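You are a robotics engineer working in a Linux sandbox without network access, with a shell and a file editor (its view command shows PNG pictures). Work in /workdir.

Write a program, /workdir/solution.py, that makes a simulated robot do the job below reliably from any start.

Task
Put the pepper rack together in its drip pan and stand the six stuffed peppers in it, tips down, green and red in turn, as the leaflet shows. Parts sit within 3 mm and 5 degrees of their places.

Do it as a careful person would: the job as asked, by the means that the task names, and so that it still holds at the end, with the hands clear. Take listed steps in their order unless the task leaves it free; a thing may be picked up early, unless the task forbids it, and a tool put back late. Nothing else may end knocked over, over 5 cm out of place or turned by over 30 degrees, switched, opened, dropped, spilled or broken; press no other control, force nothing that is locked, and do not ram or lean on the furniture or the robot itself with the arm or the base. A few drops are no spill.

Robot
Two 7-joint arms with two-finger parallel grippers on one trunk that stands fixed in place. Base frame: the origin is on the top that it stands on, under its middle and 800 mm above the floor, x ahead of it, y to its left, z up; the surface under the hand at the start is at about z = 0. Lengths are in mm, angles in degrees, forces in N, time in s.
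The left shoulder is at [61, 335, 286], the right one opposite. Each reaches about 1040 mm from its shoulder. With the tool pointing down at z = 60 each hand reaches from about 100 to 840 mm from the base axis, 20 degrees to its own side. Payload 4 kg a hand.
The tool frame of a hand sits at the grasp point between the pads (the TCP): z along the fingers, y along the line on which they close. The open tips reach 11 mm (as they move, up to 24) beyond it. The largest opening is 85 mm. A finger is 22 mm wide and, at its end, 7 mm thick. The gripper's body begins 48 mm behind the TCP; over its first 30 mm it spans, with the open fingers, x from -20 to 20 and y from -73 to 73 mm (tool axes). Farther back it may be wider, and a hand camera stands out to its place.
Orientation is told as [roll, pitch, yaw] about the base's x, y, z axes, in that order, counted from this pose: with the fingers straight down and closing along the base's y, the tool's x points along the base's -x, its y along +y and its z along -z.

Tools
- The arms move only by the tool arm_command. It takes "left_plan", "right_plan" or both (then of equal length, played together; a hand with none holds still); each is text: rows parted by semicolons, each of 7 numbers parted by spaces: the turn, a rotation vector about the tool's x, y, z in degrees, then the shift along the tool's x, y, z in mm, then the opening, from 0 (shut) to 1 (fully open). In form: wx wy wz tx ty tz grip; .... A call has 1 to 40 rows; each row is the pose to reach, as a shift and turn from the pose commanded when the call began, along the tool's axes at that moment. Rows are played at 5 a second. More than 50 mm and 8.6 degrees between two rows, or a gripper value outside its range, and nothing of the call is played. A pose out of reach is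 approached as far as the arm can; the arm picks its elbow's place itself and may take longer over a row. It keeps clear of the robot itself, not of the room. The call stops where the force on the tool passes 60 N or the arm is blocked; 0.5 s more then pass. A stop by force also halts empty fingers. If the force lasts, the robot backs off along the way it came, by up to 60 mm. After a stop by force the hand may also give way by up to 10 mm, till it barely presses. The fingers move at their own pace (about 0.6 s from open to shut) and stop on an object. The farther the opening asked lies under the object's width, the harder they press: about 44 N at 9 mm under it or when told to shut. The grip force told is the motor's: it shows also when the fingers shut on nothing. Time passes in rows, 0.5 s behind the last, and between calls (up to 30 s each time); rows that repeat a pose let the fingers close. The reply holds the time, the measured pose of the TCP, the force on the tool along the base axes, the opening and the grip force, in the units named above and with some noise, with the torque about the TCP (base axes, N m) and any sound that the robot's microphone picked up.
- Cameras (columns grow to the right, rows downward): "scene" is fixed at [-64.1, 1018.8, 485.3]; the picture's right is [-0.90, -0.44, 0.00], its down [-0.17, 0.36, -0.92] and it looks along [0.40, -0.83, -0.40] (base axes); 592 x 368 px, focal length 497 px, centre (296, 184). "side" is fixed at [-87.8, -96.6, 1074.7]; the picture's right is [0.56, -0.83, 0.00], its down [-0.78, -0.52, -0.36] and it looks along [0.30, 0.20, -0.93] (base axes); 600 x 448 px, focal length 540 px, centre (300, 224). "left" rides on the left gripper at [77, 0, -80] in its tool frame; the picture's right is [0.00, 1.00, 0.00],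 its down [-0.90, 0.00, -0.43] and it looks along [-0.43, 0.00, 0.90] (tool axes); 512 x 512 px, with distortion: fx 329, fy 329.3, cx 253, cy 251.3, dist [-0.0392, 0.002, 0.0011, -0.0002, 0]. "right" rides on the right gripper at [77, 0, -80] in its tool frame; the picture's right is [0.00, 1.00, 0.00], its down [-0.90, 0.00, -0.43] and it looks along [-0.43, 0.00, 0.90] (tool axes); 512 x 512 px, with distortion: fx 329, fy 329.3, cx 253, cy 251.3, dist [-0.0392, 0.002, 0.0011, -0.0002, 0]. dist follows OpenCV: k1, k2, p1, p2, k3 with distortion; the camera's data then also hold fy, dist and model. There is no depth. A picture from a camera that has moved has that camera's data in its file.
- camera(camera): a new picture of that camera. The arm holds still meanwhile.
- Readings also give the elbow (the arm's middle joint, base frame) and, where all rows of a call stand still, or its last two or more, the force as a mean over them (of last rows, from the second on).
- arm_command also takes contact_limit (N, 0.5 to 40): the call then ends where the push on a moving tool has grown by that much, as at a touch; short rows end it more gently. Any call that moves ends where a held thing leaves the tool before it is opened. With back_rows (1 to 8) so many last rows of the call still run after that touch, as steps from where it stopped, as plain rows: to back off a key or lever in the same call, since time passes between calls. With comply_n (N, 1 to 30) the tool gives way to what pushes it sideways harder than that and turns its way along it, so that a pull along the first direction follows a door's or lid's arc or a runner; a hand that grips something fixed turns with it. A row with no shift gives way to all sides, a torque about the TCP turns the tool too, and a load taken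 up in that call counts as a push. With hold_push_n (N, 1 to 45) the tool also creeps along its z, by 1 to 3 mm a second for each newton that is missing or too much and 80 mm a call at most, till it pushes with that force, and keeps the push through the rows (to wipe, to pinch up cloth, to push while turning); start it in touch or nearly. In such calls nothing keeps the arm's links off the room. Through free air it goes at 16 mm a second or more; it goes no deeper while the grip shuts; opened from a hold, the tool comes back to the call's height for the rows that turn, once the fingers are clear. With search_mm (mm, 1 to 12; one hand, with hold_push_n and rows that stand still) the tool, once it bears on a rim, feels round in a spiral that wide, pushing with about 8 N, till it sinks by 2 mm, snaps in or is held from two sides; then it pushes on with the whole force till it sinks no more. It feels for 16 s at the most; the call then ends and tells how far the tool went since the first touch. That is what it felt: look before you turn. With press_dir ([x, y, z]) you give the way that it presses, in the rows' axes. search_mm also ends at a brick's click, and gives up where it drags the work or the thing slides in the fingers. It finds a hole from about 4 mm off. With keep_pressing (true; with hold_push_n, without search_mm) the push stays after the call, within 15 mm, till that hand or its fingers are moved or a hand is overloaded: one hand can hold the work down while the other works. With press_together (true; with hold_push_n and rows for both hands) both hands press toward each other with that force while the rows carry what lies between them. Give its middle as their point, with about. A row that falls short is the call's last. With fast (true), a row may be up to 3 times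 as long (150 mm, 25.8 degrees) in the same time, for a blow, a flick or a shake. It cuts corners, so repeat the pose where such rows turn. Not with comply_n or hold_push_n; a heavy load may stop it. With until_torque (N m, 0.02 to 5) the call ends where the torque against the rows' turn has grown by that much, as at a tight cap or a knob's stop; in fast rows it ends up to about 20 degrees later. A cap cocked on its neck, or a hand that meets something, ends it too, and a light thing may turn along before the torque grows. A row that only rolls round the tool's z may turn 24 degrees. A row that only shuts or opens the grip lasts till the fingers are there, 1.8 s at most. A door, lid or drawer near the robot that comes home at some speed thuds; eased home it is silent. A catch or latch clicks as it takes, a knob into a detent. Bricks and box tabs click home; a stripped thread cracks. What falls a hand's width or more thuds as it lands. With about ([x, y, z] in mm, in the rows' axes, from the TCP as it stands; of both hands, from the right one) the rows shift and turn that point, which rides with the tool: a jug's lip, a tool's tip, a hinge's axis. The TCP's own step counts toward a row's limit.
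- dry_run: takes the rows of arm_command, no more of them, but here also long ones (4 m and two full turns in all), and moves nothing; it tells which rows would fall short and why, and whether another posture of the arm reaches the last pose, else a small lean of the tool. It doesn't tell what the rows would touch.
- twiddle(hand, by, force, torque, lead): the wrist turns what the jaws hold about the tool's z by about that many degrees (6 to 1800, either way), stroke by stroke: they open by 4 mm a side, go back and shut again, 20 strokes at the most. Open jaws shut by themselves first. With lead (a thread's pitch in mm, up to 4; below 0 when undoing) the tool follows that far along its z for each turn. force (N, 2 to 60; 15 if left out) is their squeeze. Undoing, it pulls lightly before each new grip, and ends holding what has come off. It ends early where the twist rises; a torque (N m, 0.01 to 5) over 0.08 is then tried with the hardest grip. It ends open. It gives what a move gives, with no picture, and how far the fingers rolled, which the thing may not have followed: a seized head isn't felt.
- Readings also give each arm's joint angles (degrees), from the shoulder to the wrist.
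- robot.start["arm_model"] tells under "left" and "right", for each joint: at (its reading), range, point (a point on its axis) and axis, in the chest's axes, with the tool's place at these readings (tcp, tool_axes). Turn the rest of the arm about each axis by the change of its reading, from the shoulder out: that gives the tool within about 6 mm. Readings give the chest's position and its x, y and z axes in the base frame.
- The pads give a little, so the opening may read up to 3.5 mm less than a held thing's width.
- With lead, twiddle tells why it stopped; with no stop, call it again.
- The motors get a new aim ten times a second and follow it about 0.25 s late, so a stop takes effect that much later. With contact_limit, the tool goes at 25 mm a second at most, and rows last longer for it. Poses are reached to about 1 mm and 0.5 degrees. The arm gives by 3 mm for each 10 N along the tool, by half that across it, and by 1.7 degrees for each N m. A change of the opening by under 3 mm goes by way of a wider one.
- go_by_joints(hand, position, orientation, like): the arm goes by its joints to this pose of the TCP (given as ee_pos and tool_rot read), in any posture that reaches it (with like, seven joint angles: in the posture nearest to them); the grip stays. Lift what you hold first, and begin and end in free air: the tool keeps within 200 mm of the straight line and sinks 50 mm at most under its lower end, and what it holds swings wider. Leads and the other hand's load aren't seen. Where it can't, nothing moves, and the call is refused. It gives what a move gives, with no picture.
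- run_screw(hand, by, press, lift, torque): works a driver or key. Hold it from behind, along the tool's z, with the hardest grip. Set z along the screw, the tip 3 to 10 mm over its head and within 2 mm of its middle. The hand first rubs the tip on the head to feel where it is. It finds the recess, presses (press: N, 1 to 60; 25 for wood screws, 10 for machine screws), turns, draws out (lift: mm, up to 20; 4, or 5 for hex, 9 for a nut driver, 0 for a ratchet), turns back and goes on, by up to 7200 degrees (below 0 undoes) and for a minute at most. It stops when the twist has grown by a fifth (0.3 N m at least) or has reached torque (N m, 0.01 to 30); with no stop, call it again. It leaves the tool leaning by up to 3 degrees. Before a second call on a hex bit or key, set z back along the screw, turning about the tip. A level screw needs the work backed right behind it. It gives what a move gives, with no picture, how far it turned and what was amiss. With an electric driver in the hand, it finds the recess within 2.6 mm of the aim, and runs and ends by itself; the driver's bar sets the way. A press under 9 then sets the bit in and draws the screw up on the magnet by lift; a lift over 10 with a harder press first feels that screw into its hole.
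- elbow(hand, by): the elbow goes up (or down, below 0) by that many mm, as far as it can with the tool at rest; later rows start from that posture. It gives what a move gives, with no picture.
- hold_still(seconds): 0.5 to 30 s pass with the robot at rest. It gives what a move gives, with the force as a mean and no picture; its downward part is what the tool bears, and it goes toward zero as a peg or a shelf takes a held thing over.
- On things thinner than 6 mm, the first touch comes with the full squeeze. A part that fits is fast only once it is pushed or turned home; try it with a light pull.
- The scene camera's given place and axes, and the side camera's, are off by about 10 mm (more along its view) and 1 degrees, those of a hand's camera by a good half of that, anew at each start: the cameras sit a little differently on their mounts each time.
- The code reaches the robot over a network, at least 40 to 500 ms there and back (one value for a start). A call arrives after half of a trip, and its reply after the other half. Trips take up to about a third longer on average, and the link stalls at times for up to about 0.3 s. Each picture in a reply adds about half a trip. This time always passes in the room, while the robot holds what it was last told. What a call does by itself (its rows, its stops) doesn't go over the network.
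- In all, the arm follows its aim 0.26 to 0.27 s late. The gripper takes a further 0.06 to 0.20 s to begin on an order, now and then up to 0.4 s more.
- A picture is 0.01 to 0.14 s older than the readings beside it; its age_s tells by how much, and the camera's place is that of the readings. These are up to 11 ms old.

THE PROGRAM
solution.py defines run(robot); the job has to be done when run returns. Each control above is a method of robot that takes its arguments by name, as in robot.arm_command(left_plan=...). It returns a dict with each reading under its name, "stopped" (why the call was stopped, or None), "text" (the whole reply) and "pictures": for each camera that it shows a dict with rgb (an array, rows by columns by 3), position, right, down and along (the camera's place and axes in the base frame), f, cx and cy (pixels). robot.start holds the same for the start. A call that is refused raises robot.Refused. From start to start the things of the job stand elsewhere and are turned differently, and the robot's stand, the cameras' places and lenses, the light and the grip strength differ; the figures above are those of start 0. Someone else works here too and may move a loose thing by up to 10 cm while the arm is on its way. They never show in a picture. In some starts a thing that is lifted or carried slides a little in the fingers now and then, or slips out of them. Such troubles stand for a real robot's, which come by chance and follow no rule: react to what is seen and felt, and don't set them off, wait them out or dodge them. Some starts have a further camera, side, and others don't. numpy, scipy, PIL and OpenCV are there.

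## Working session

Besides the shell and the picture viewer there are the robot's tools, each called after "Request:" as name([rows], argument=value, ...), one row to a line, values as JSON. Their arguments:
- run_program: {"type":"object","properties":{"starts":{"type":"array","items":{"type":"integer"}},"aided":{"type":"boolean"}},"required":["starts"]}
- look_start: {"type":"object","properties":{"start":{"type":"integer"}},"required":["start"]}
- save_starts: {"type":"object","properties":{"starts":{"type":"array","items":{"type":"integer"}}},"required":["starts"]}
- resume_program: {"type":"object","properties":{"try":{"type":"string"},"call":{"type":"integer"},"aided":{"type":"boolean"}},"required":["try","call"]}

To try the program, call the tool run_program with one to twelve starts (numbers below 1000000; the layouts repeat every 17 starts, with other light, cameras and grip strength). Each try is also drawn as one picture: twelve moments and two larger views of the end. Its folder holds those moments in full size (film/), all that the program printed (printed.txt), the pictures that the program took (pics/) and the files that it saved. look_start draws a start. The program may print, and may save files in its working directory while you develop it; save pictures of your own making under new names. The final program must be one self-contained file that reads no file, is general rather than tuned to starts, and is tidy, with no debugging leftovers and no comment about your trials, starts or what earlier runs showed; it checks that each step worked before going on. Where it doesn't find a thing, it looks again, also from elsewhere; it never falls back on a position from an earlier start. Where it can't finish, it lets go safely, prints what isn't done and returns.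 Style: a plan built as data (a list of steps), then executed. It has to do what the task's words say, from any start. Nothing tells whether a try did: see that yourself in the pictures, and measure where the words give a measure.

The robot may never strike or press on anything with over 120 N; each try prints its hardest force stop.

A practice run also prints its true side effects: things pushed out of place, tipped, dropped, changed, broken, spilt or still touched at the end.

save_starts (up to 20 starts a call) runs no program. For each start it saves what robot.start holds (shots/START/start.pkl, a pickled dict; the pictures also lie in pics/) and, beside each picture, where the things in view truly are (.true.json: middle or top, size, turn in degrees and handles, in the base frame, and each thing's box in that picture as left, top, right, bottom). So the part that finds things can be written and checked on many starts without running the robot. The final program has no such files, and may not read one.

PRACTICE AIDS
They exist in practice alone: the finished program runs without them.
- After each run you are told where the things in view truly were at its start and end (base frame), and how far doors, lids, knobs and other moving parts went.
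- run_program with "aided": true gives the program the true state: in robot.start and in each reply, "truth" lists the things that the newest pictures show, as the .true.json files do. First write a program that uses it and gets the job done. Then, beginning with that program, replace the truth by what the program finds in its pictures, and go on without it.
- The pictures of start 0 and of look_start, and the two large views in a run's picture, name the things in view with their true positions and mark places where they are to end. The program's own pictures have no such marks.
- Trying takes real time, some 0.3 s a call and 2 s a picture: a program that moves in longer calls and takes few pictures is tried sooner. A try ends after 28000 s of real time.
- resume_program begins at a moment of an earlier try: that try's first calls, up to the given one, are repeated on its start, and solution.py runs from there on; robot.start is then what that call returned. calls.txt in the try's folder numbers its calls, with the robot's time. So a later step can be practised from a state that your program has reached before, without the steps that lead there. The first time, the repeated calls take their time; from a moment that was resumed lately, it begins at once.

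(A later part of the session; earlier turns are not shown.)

```bash
cd /workdir; ls -la . src tools runs view | head -120; cat src/10_geometry.py; cat src/30_vision.py
```

```text
.:
total 44
drwxr-xr-x  9 agent agent 4096 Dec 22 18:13 .
drwxr-xr-x 22 root  root  4096 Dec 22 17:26 ..
drwxr-xr-x  2 agent agent 4096 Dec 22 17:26 pics
drwxr-xr-x  6 agent agent 4096 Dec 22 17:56 runs
drwxr-xr-x 39 agent agent 4096 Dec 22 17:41 shots
-rw-r--r--  1 agent agent 7446 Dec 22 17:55 solution.py
drwxr-xr-x  2 agent agent 4096 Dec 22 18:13 src
drwxr-xr-x  3 agent agent 4096 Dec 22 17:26 start0
drwxr-xr-x  2 agent agent 4096 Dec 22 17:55 tools
drwxr-xr-x  2 agent agent 4096 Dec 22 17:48 view

runs:
total 24
drwxr-xr-x 6 agent agent 4096 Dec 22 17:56 .
drwxr-xr-x 9 agent agent 4096 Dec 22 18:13 ..
drwxr-xr-x 4 agent agent 4096 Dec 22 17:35 002_start0
drwxr-xr-x 4 agent agent 4096 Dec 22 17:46 004_start0
drwxr-xr-x 4 agent agent 4096 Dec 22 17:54 005_start0
drwxr-xr-x 4 agent agent 4096 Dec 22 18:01 006_start0

src:
total 24
drwxr-xr-x 2 agent agent  4096 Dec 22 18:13 .
drwxr-xr-x 9 agent agent  4096 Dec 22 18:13 ..
-rw-r--r-- 1 agent agent  2349 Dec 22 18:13 10_geometry.py
-rw-r--r-- 1 agent agent 10635 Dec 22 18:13 30_vision.py

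tools:
total 52
drwxr-xr-x 2 agent agent 4096 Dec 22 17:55 .
drwxr-xr-x 9 agent agent 4096 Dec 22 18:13 ..
-rw-r--r-- 1 agent agent 1153 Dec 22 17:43 chk.py
-rw-r--r-- 1 agent agent 4283 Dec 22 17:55 explore_lib.py
-rw-r--r-- 1 agent agent 1960 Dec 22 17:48 fit_pan.py
-rw-r--r-- 1 agent agent 1154 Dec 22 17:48 fit_pan2.py
-rw-r--r-- 1 agent agent  718 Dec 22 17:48 fit_pan3.py
-rw-r--r-- 1 agent agent 1792 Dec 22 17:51 kin0.py
-rw-r--r-- 1 agent agent  663 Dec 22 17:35 mont.py
-rw-r--r-- 1 agent agent 1706 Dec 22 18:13 t.py
-rw-r--r-- 1 agent agent  577 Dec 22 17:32 truth_table.py
-rw-r--r-- 1 agent agent 2444 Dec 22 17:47 vis0.py

view:
total 21212
drwxr-xr-x 2 agent agent    4096 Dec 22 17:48 .
drwxr-xr-x 9 agent agent    4096 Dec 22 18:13 ..
-rw-r--r-- 1 agent agent 2047091 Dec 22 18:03 a.png
-rw-r--r-- 1 agent agent  938485 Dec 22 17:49 p16.png
-rw-r--r-- 1 agent agent 1028225 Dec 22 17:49 p17.png
-rw-r--r-- 1 agent agent  994200 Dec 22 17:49 p18.png
-rw-r--r-- 1 agent agent  932490 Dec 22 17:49 p3.png
-rw-r--r-- 1 agent agent  923381 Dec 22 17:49 p4.png
-rw-r--r-- 1 agent agent  949360 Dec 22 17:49 p5.png
-rw-r--r-- 1 agent agent 1082258 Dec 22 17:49 p6.png
-rw-r--r-- 1 agent agent  911745 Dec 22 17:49 p7.png
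-rw-r--r-- 1 agent agent 2802516 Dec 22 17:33 scene0.png
-rw-r--r-- 1 agent agent 2547997 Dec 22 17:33 scene1.png
-rw-r--r-- 1 agent agent 3531096 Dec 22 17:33 side0.png
-rw-r--r-- 1 agent agent 2986692 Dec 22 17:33 side1.png
-rw-r--r-- 1 agent agent     296 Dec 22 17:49 x0.npy
"""Put the pepper rack together in its drip pan and stand six stuffed peppers in it.

The left hand seats every part. The right hand lifts what lies flat and passes it over upright,
and its camera watches the left hand's work. Poses are 4 x 4 matrices in the base frame; lengths
are in mm, angles in degrees and forces in N.
"""
from dataclasses import dataclass, field
from itertools import product

import cv2
import numpy as np
from scipy.ndimage import gaussian_filter1d
from scipy.optimize import least_squares
from scipy.spatial.transform import Rotation


class Trouble(Exception):
    """A step did not work out. It may be tried again after a fresh look."""


# ---------------------------------------------------------------------------------------------
# Poses
# ---------------------------------------------------------------------------------------------

X, Y, Z = np.eye(3)
inverse = np.linalg.inv


def shift(*offset):
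    pose = np.eye(4)
    pose[:3, 3] = np.ravel(offset)
    return pose


def turn(rotation_vector):
    pose = np.eye(4)
    pose[:3, :3] = Rotation.from_rotvec(rotation_vector, degrees=True).as_matrix()
    return pose


def twist(values):
    """The pose of six values: a rotation vector, then a shift."""
    return shift(values[3:]) @ turn(values[:3])


def untwist(pose):
    return np.r_[Rotation.from_matrix(pose[:3, :3]).as_rotvec(degrees=True), pose[:3, 3]]


def place(x, y, z, yaw):
    return shift(x, y, z) @ turn(yaw * Z)


def carry(pose, points):
    return np.asarray(points, float) @ pose[:3, :3].T + pose[:3, 3]


def raised(pose, height):
    return shift(height * Z) @ pose


def heading(pose):
    return np.degrees(np.arctan2(pose[1, 0], pose[0, 0]))


def slope(pose):
    """The angle between a pose's z axis and the vertical."""
    return np.degrees(np.arccos(np.clip(pose[2, 2], -1, 1)))


def distance(a, b):
    return np.linalg.norm(a[:3, 3] - b[:3, 3])


def unit(vectors):
    return vectors / np.maximum(np.linalg.norm(vectors, axis=-1, keepdims=True), 1e-9)


def grid(xs, ys, zs):
    return np.array(list(product(xs, ys, zs)), float)


def ring(radius, z, count=32):
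    angles = np.arange(count) * 2 * np.pi / count
    return np.c_[radius * np.cos(angles), radius * np.sin(angles), np.full(count, z)]


HALF_TURN = turn(180 * Z)
TOOL_DOWN = np.diag([-1.0, 1.0, -1.0, 1.0])


# ---------------------------------------------------------------------------------------------
# Pictures
# ---------------------------------------------------------------------------------------------

CAMERA_MOUNT = shift(77, 0, -80) @ turn(-25.45 * Y) @ turn(90 * Z)
WOOD_COLOUR = np.array([170.0, 116.0, 82.0])


def finger_reach(opening):
    """How far the finger tips lie beyond the TCP."""
    return float(np.interp(opening, [0, 15, 30, 45, 56, 70, 85], [23.6, 23.4, 22.5, 20.7, 18.7, 15.3, 10.3]))


def pad_corners(opening, side):
    """The inner face of one finger pad, in the tool frame."""
    tip = finger_reach(opening)
    rim = [(-10.6, -37), (-10.6, -3), (-9.7, -0.9), (-7.6, 0), (7.6, 0), (9.7, -0.9), (10.6, -3), (10.6, -37)]
    return np.array([(x, side * opening / 2, tip + z) for x, z in rim])


class Picture:
    """A hand camera's picture, without its distortion and balanced on the colour of the table."""

    def __init__(self, data, arm):
        self.arm, self.tool, self.opening = arm, arm.pose.copy(), arm.width
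        self.focal = np.array([data["f"], data.get("fy", data["f"])], float)
        self.centre = np.array([data["cx"], data["cy"]], float)
        lens = np.array([[self.focal[0], 0, self.centre[0]], [0, self.focal[1], self.centre[1]], [0, 0, 1]])
        raw = np.asarray(data["rgb"], np.float32)
        self.size = raw.shape[1::-1]
        maps = cv2.initUndistortRectifyMap(lens, np.array(data.get("dist", [0] * 5), float), None, lens,
                                           self.size, cv2.CV_32FC1)
        self.rgb = cv2.remap(raw, *maps, cv2.INTER_CUBIC, borderMode=cv2.BORDER_REPLICATE) * self._gains(raw)

    @staticmethod
    def _gains(raw):
        red, green, blue = np.moveaxis(raw[::4, ::4], 2, 0)
        share = (green - blue) / np.maximum(red - blue, 1)
        wood = (red > 1.45 * blue) & (red > 45) & (share > 0.2) & (share < 0.6)
        if wood.mean() < 0.03:
            return np.ones(3, np.float32)
        return (WOOD_COLOUR / np.median(raw[::4, ::4][wood], axis=0)).astype(np.float32)

    @property
    def camera(self):
        return self.tool @ self.arm.mount

    def project(self, points, camera=None):
        camera = self.camera if camera is None else camera
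        local = (points - camera[:3, 3]) @ camera[:3, :3]
        return local[..., :2] / np.maximum(local[..., 2:], 5.0) * self.focal + self.centre

    def free_view(self):
        """The mask of the pixels that the hand's own gripper does not cover."""
        mask = np.zeros(self.size[::-1], np.uint8)
        mask[4:-4, 4:-4] = 1
        half, tip = self.opening / 2, finger_reach(self.opening)
        solids = [grid((-35, 35), (-40, 40), (-75, -66))]
        for side in (-1, 1):
            solids.append(grid((-12, 12), (side * (half - 0.7), side * (half + 9)), (tip + 1.5, tip - 40)))
            solids.append(grid((-12, 12), (side * half, side * (half + 14)), (tip - 7, tip - 40)))
            solids.append(np.r_[grid((-20, 20), (side * (half - 4), side * (half + 24)), [tip - 36]),
                                grid((-20, 20), (side * 5, side * 75), [-70])])
        for solid in solids:
            cv2.fillConvexPoly(mask, cv2.convexHull(self.project(solid, self.arm.mount).astype(np.int32)), 0)
        return mask

    def sample(self, image, pixels):
        pixels = pixels.astype(np.float32)
        return cv2.remap(image, pixels[..., 0], pixels[..., 1], cv2.INTER_LINEAR)

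    def find_edges(self, pixels, normals, reach, contrast):
        """Along each normal: the offset of the most telling edge within reach, and its strength."""
        steps = np.arange(-reach - 2.5, reach + 2.51, 0.5)
        profiles = self.sample(self.rgb, pixels[:, None] + steps[None, :, None] * normals[:, None])
        slopes = 2 * gaussian_filter1d(profiles, 1.5, axis=1, order=1)
        strength = np.linalg.norm(slopes, axis=2) / 3 ** 0.5 if contrast is None else slopes @ contrast
        before, here, after = strength[:, 3:-5], strength[:, 4:-4], strength[:, 5:-3]
        steps = steps[4:-4]
        merit = np.where((here >= before) & (here > after), here * np.exp(-0.5 * (steps / reach) ** 2), 0)
        best = (np.arange(len(pixels)), merit.argmax(axis=1))
        bend = np.minimum(before[best] - 2 * here[best] + after[best], -1e-6)
        offsets = steps[best[1]] + 0.5 * np.clip((before[best] - after[best]) / (2 * bend), -1, 1)
        return offsets, np.where(merit[best] > 0, here[best], 0)


# ---------------------------------------------------------------------------------------------
# Fitting a shape's outline to the edges in pictures
# ---------------------------------------------------------------------------------------------

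EDGE_FLOOR = 2.0


@dataclass
class Shape:
    """Convex solids (each a cloud of corners), openings through them and further visible rims."""
    solids: list
    openings: list = field(default_factory=list)
    rims: list = field(default_factory=list)
    contrast: object = None
    shown: object = None

    def outline(self, picture, camera):
        """Points of the outline seen from a camera (posed in the shape's frame), and their outward normals."""
        hulls = [hull_of(picture, camera, solid) for solid in self.solids]
        runs = [(corners, pixels, [h[1] for h in hulls if h[1] is not pixels]) for corners, pixels in hulls]
        runs += [(*hull_of(picture, camera, rim), []) for rim in self.rims]
        points, normals = [], []
        for corners, pixels, others in runs:
            spots, places, outward = walk_round(corners, pixels)
            keep = ~covered(places, others)
            points.append(spots[keep])
            normals.append(outward[keep])
        for mouths in self.openings:
            ends = [hull_of(picture, camera, mouth) for mouth in mouths]
            for (corners, pixels), (_, other) in zip(ends, ends[::-1]):
                spots, places, outward = walk_round(corners, pixels)
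                keep = covered(places, [other], 0)
                points.append(spots[keep])
                normals.append(-outward[keep])
        points, normals = np.concatenate(points), np.concatenate(normals)
        keep = slice(None) if self.shown is None else self.shown(points)
        return points[keep], normals[keep]


def hull_of(picture, camera, corners):
    pixels = picture.project(corners, camera)
    order = cv2.convexHull(pixels.astype(np.float32), returnPoints=False).ravel()
    depths = (corners[order] - camera[:3, 3]) @ camera[:3, 2]
    return np.c_[corners[order], np.maximum(depths, 5.0)], pixels[order]


def walk_round(corners, pixels, spacing=4.0):
    """Evenly spaced points round a projected polygon: in space, in the picture, and their normals."""
    sides = np.roll(pixels, -1, axis=0) - pixels
    lengths = np.linalg.norm(sides, axis=1)
    ends = np.cumsum(lengths)
    spacing = max(spacing, ends[-1] / 300)
    marks = np.arange(spacing / 2, ends[-1], spacing)
    index = np.searchsorted(ends, marks)
    share = (1 - (ends[index] - marks) / lengths[index])[:, None]
    first, second = corners[index], np.roll(corners, -1, axis=0)[index]
    in_space = share * first[:, 3:] / (share * first[:, 3:] + (1 - share) * second[:, 3:])
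    return ((first + in_space * (second - first))[:, :3], pixels[index] + share * sides[index],
            unit(sides[index][:, ::-1] * [1, -1]))


def covered(places, polygons, margin=1.0):
    """Which picture points lie in any of some convex polygons, or within a margin of one."""
    inside = np.zeros(len(places), bool)
    for polygon in polygons:
        outward = unit((np.roll(polygon, -1, axis=0) - polygon)[:, ::-1] * [1, -1])
        inside |= (places @ outward.T - (polygon * outward).sum(axis=1)).max(axis=1) < margin
    return inside


class Match:
    """The edges found in one picture near a posed shape's outline."""

    def __init__(self, picture, shape, pose, reach, hidden_by=(), mask=None):
        camera = inverse(pose) @ picture.camera
        points, normals = shape.outline(picture, camera)
        pixels = picture.project(points, camera)
        mask = picture.free_view() if mask is None else mask
        column, row = np.clip(pixels, 0, np.array(picture.size) - 1).astype(int).T
        fronts = [hull_of(picture, picture.camera, solid)[1] for solid in hidden_by]
        seen = (mask[row, column] > 0) & ~covered(pixels, fronts, 2.0)
        self.picture, self.count = picture, int(seen.sum())
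        points, normals, pixels = points[seen], normals[seen], pixels[seen]
        offsets, strength = np.zeros((2, 0))
        if self.count:
            offsets, strength = picture.find_edges(pixels, normals, reach, shape.contrast)
        found = strength > EDGE_FLOOR
        self.points, self.normals = points[found], normals[found]
        self.edges = (pixels + offsets[:, None] * normals)[found]
        self.weights = np.sqrt(np.minimum(strength[found] / (4 * EDGE_FLOOR), 1))

    def gaps(self, pose, camera=None):
        pixels = self.picture.project(carry(pose, self.points), camera)
        return ((pixels - self.edges) * self.normals).sum(axis=1)

    def agreeing(self, pose):
        return int((np.abs(self.gaps(pose)) < 1.0).sum())


@dataclass
class Fit:
    pose: np.ndarray
    agreement: float
    count: int

    def good(self, agreement=0.6, count=25):
        return self.agreement >= agreement and self.count >= count


def narrow_down(residuals, start, reach):
    return least_squares(residuals, start, loss="cauchy", f_scale=0.2 + 0.2 * reach, max_nfev=12).x


def fit_shape(shape, guess, pictures, play, reaches=(8, 5, 3, 2), hidden_by=(), axes=np.eye(4)):
    """Refine a pose. Play is how far it may be off, as a twist in the axes given in the shape's frame."""
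    play = np.array(play, float)
    free = play > 0

    def posed(values):
        change = np.zeros(6)
        change[free] = values * play[free]
        return guess @ axes @ twist(change) @ inverse(axes)

    def residuals(values):
        pose = posed(values)
        return np.concatenate([match.gaps(pose) * match.weights for match in matches] + [values])

    values = np.zeros(free.sum())
    masks = [picture.free_view() for picture in pictures]
    for reach in reaches:
        matches = [Match(picture, shape, posed(values), reach, hidden_by, mask)
                   for picture, mask in zip(pictures, masks)]
        values = narrow_down(residuals, values, reach) if free.any() else values
    pose, count = posed(values), sum(match.count for match in matches)
    return Fit(pose, sum(match.agreeing(pose) for match in matches) / max(count, 1), count)
```

```bash
cd /workdir; cat tools/explore_lib.py; cat tools/kin0.py; cat tools/t.py; cat tools/mont.py
```

```text
import numpy as np, pickle, time
from scipy.spatial.transform import Rotation as Rot
R0=np.diag([-1.,1,-1])
def rot(rpy): return Rot.from_euler('xyz',rpy,degrees=True).as_matrix()@R0
def rpy(R): return Rot.from_matrix(R@R0).as_euler('xyz',degrees=True)
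LOG=[]
class Arm:
    def __init__(s,robot,name):
        s.robot=robot; s.name=name; s.take(robot.start); s.grip=1.0
    def take(s,r):
        s.r=r; s.p=np.array(r[s.name+'_ee_pos'],float); s.R=rot(r[s.name+'_tool_rot'])
    def move(s,p,R=None,grip=None,step=45,turn=8,hold=0,**kw):
        R=s.R if R is None else R
        if grip is not None: s.grip=grip
        d=s.R.T@(np.array(p,float)-s.p); w=Rot.from_matrix(s.R.T@R).as_rotvec(degrees=True)
        n=int(max(1,np.ceil(np.linalg.norm(d)/step),np.ceil(np.linalg.norm(w)/turn)))
        rows=[list(w*k/n)+list(d*k/n)+[s.grip] for k in list(range(1,n+1))+[n]*hold]
        t=time.time()
        r=s.robot.arm_command(**{s.name+'_plan':';'.join(' '.join('%.3f'%v for v in row) for row in rows)},**kw)
        s.take(r); LOG.append(('move',s.name,r))
        print('move',s.name,np.round(p,1),np.round(rpy(R),1),'->',r[s.name+'_ee_pos'],r[s.name+'_tool_rot'],r['stopped'],'F',r[s.name+'_ft_force'],'w',r[s.name+'_width'],r[s.name+'_finger_force'],r[s.name+'_joint angles'],list(r['pictures']),'t',r['time_s'],round(time.time()-t,2))
        return r
    def pic(s,cam=None):
        t=time.time()
        r=s.robot.camera(camera=cam or s.name); LOG.append(('pic',cam or s.name,r))
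        print('pic',r['pictures'][cam or s.name]['position'],r['pictures'][cam or s.name]['along'])
        return r
def save():
    pickle.dump(LOG,open('log.pkl','wb'))
def rodr(a,t):
    K=np.array([[0,-a[2],a[1]],[a[2],0,-a[0]],[-a[1],a[0],0]]); return np.eye(3)+np.sin(t)*K+(1-np.cos(t))*K@K
class Kin:
    def __init__(s,start,h):
        m=start['arm_model'][h]; c=np.array(start['chest position'])
        s.q0=np.array(m['at']); s.P=np.array(m['point'])+c; s.A=np.array(m['axis']); s.A/=np.linalg.norm(s.A,axis=1)[:,None]
        s.t=np.array(m['tcp'])+c; s.R=np.array(m['tool_axes']).T; s.lim=np.array(m['range'])
    def fk(s,q):
        R=np.eye(3); t=np.zeros(3); P=[];A=[]
        for i in range(7):
            P.append(R@s.P[i]+t); A.append(R@s.A[i]); r=rodr(s.A[i],np.radians(q[i]-s.q0[i])); t=t+R@(s.P[i]-r@s.P[i]); R=R@r
        return R@s.t+t,R@s.R,np.array(P),np.array(A)
    def ik(s,p1,R1,j3=-20):
        x=np.array([0,20,j3,100,0,60,0.])
        for i in range(80):
            p,R,P,A=s.fk(x); J=np.vstack([np.cross(A,p-P).T/1000,A.T]); J[:,2]*=.2
            d=np.r_[(p1-p)/1000,Rot.from_matrix(R1@R.T).as_rotvec()]
            dq=np.degrees(J.T@np.linalg.solve(J@J.T+1e-4*np.eye(6),d)); dq[2]*=.2; x+=dq*min(1,15/abs(dq).max())
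        x[6]=(x[6]+180)%360-180
        return x
def show(A,r,tag=''):
    n=A.name; A.take(r); np.set_printoptions(suppress=True)
    print(tag,n,r[n+'_ee_pos'],r[n+'_tool_rot'],r['stopped'],'F',r[n+'_ft_force'],r[n+'_wrist_torque'],'w',r[n+'_width'],r[n+'_finger_force'],'t',r['time_s'],[ (k,v) for k,v in r.items() if not k.startswith(('left_','right_','chest','left j','right j')) and k not in('text','pictures','stopped','time_s','truth')])
def goj(A,K,p,R,j3=-20):
    q=K.ik(np.array(p,float),R,j3)
    try: r=A.robot.go_by_joints(hand=A.name,position=[float(v) for v in p],orientation=[float(v) for v in rpy(R)],like=[float(v) for v in q])
    except A.robot.Refused as e: print('refused',e,q.round(1)); return
    show(A,r,'goj'); print('    want',np.round(p,1),rpy(R).round(1),q.round(1),r[A.name+'_joint angles'])
def mv(A,p,R=None,grip=None,step=45,turn=8,hold=0,tag='',**kw):
    R=A.R if R is None else R
    if grip is not None: A.grip=grip
    d=A.R.T@(np.array(p,float)-A.p); w=Rot.from_matrix(A.R.T@R).as_rotvec(degrees=True)
    n=int(max(1,np.ceil(np.linalg.norm(d)/step),np.ceil(np.linalg.norm(w)/turn)))
    rows=[list(w*k/n)+list(d*k/n)+[A.grip] for k in list(range(1,n+1))+[n]*hold]
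    r=A.robot.arm_command(**{A.name+'_plan':';'.join(' '.join('%.3f'%v for v in row) for row in rows)},**kw)
    LOG.append(('move',A.name,r)); show(A,r,tag); print('      err',(A.p-p).round(1),Rot.from_matrix(A.R@R.T).as_rotvec(degrees=True).round(2)); return r
def Rz(a): return Rot.from_euler('z',a,degrees=True).as_matrix()
import numpy as np, pickle
from scipy.spatial.transform import Rotation as Rot
from explore_lib import rot
np.set_printoptions(precision=1,suppress=True,linewidth=200)
def rodr(a,t):
    K=np.array([[0,-a[2],a[1]],[a[2],0,-a[0]],[-a[1],a[0],0]]); return np.eye(3)+np.sin(t)*K+(1-np.cos(t))*K@K
class Kin:
    def __init__(s,start,h):
        m=start['arm_model'][h]; c=np.array(start['chest position'])
        s.q0=np.array(m['at']); s.P=np.array(m['point'])+c; s.A=np.array(m['axis']); s.A/=np.linalg.norm(s.A,axis=1)[:,None]
        s.t=np.array(m['tcp'])+c; s.R=np.array(m['tool_axes']).T; s.lim=np.array(m['range'])
    def fk(s,q):
        R=np.eye(3); t=np.zeros(3); P=[];A=[]
        for i in range(7):
            P.append(R@s.P[i]+t); A.append(R@s.A[i]); r=rodr(s.A[i],np.radians(q[i]-s.q0[i])); t=t+R@(s.P[i]-r@s.P[i]); R=R@r
        return R@s.t+t,R@s.R,np.array(P),np.array(A)
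    def jac(s,q):
        p,R,P,A=s.fk(q); return p,R,np.vstack([np.cross(A,p-P).T/1000,A.T])
if __name__=='__main__':
    st=pickle.load(open('shots/0/start.pkl','rb')); L=pickle.load(open('runs/004_start0/log.pkl','rb'))
    K={h:Kin(st,h) for h in('left','right')}; q={h:np.array(st[h+'_joint angles']) for h in K}
    for k,h,r in L:
        if k!='move': continue
        q1=np.array(r[h+'_joint angles']); p1,R1,P,A=K[h].fk(q1)
        e=p1-r[h+'_ee_pos']
        x=q[h].copy(); p0,R0,_,_=K[h].fk(x); w=Rot.from_matrix(R1@R0.T).as_rotvec()
        for f in list(np.linspace(0,1,60))+[1]*3:
            p,R,J=K[h].jac(x); d=np.r_[(p0+(p1-p0)*f-p)/1000,Rot.from_matrix(Rot.from_rotvec(w*f).as_matrix()@R0@R.T).as_rotvec()]
            x+=np.degrees(J.T@np.linalg.solve(J@J.T+1e-6*np.eye(6),d))
        print(h,'fkerr',e,'real',q1,'diff',x-q1,'elbow',r[h+'_elbow'],K[h].fk(x)[2][3])
        q[h]=q1
exec(open('src/10_geometry.py').read()); exec(open('src/30_vision.py').read())
import pickle
np.set_printoptions(precision=2,suppress=True,linewidth=200)
class A:
    def __init__(s): s.mount=CAMERA_MOUNT.copy()
def tool(r,h):
    T=np.eye(4); T[:3,:3]=Rotation.from_euler('xyz',r[h+'_tool_rot'],degrees=True).as_matrix(); T=T@TOOL_DOWN; T[:3,3]=r[h+'_ee_pos']; return T
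def rr(a,b,r,z): return np.concatenate([ring(r,z)[i*8:i*8+9 if i<3 else 32]+[sx*(a-r),sy*(b-r),0] for i,(sx,sy) in enumerate(((1,1),(-1,1),(-1,-1),(1,-1)))]+[ring(r,z)[:1]+[a-r,r-b,0]])
L=pickle.load(open('runs/004_start0/log.pkl','rb'))
for mode in('tool','cam'):
  for bot in (0,2,4):
    arm=A(); P=[]
    for a,b in zip(L,L[1:]):
        if b[0]=='pic' and a[0]=='move' and b[1]=='left':
            h=b[1]; p=b[2]['pictures'][h]; arm.pose=tool(a[2],h); arm.width=a[2][h+'_width']
            if mode=='cam':
                C=np.eye(4); C[:3,:3]=Rotation.from_matrix(np.c_[p['right'],p['down'],p['along']]).as_matrix(); C[:3,3]=p['position']; arm.pose=C@inverse(CAMERA_MOUNT)
            P.append(Picture(p,arm))
    P=P[:8]
    PAN=Shape([np.r_[rr(149.9,59.9,14.3,17.1),rr(149.9-bot,59.9-bot,14.3-bot,1.)]],contrast=np.array([1,0,-1.]))
    x=np.r_[np.zeros(6),294,104,23,0,0,0]
    pp=lambda x:place(x[6],x[7],x[9],x[8])@turn([x[10],x[11],0])
    for reach in(15,8,4,2,2):
        arm.mount=CAMERA_MOUNT@twist(x[:6]); M=[Match(p,PAN,pp(x),reach) for p in P]
        x=narrow_down(lambda x:np.concatenate([m.gaps(pp(x),m.picture.tool@CAMERA_MOUNT@twist(x[:6]))*m.weights for m in M]),x,reach)
    arm.mount=CAMERA_MOUNT@twist(x[:6])
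    print(mode,bot,x,np.array([np.median(abs(m.gaps(pp(x)))) for m in M]),[m.count for m in M])
import sys
from PIL import Image, ImageDraw
def mont(files,out,cols=3,scale=1.0):
    ims=[Image.open(f).convert('RGB') for f in files]
    W=int(max(i.width for i in ims)*scale); H=int(max(i.height for i in ims)*scale)
    M=Image.new('RGB',(W*min(cols,len(ims)),H*((len(ims)+cols-1)//cols)))
    for k,(f,im) in enumerate(zip(files,ims)):
        if scale!=1: im=im.resize((int(im.width*scale),int(im.height*scale)),Image.LANCZOS)
        ImageDraw.Draw(im).text((4,4),f.split('/')[-1],fill=(255,255,0))
        M.paste(im,((k%cols)*W,(k//cols)*H))
    M.save(out)
if __name__=='__main__':
    mont(sys.argv[4:],sys.argv[1],int(sys.argv[2]),float(sys.argv[3]))
```

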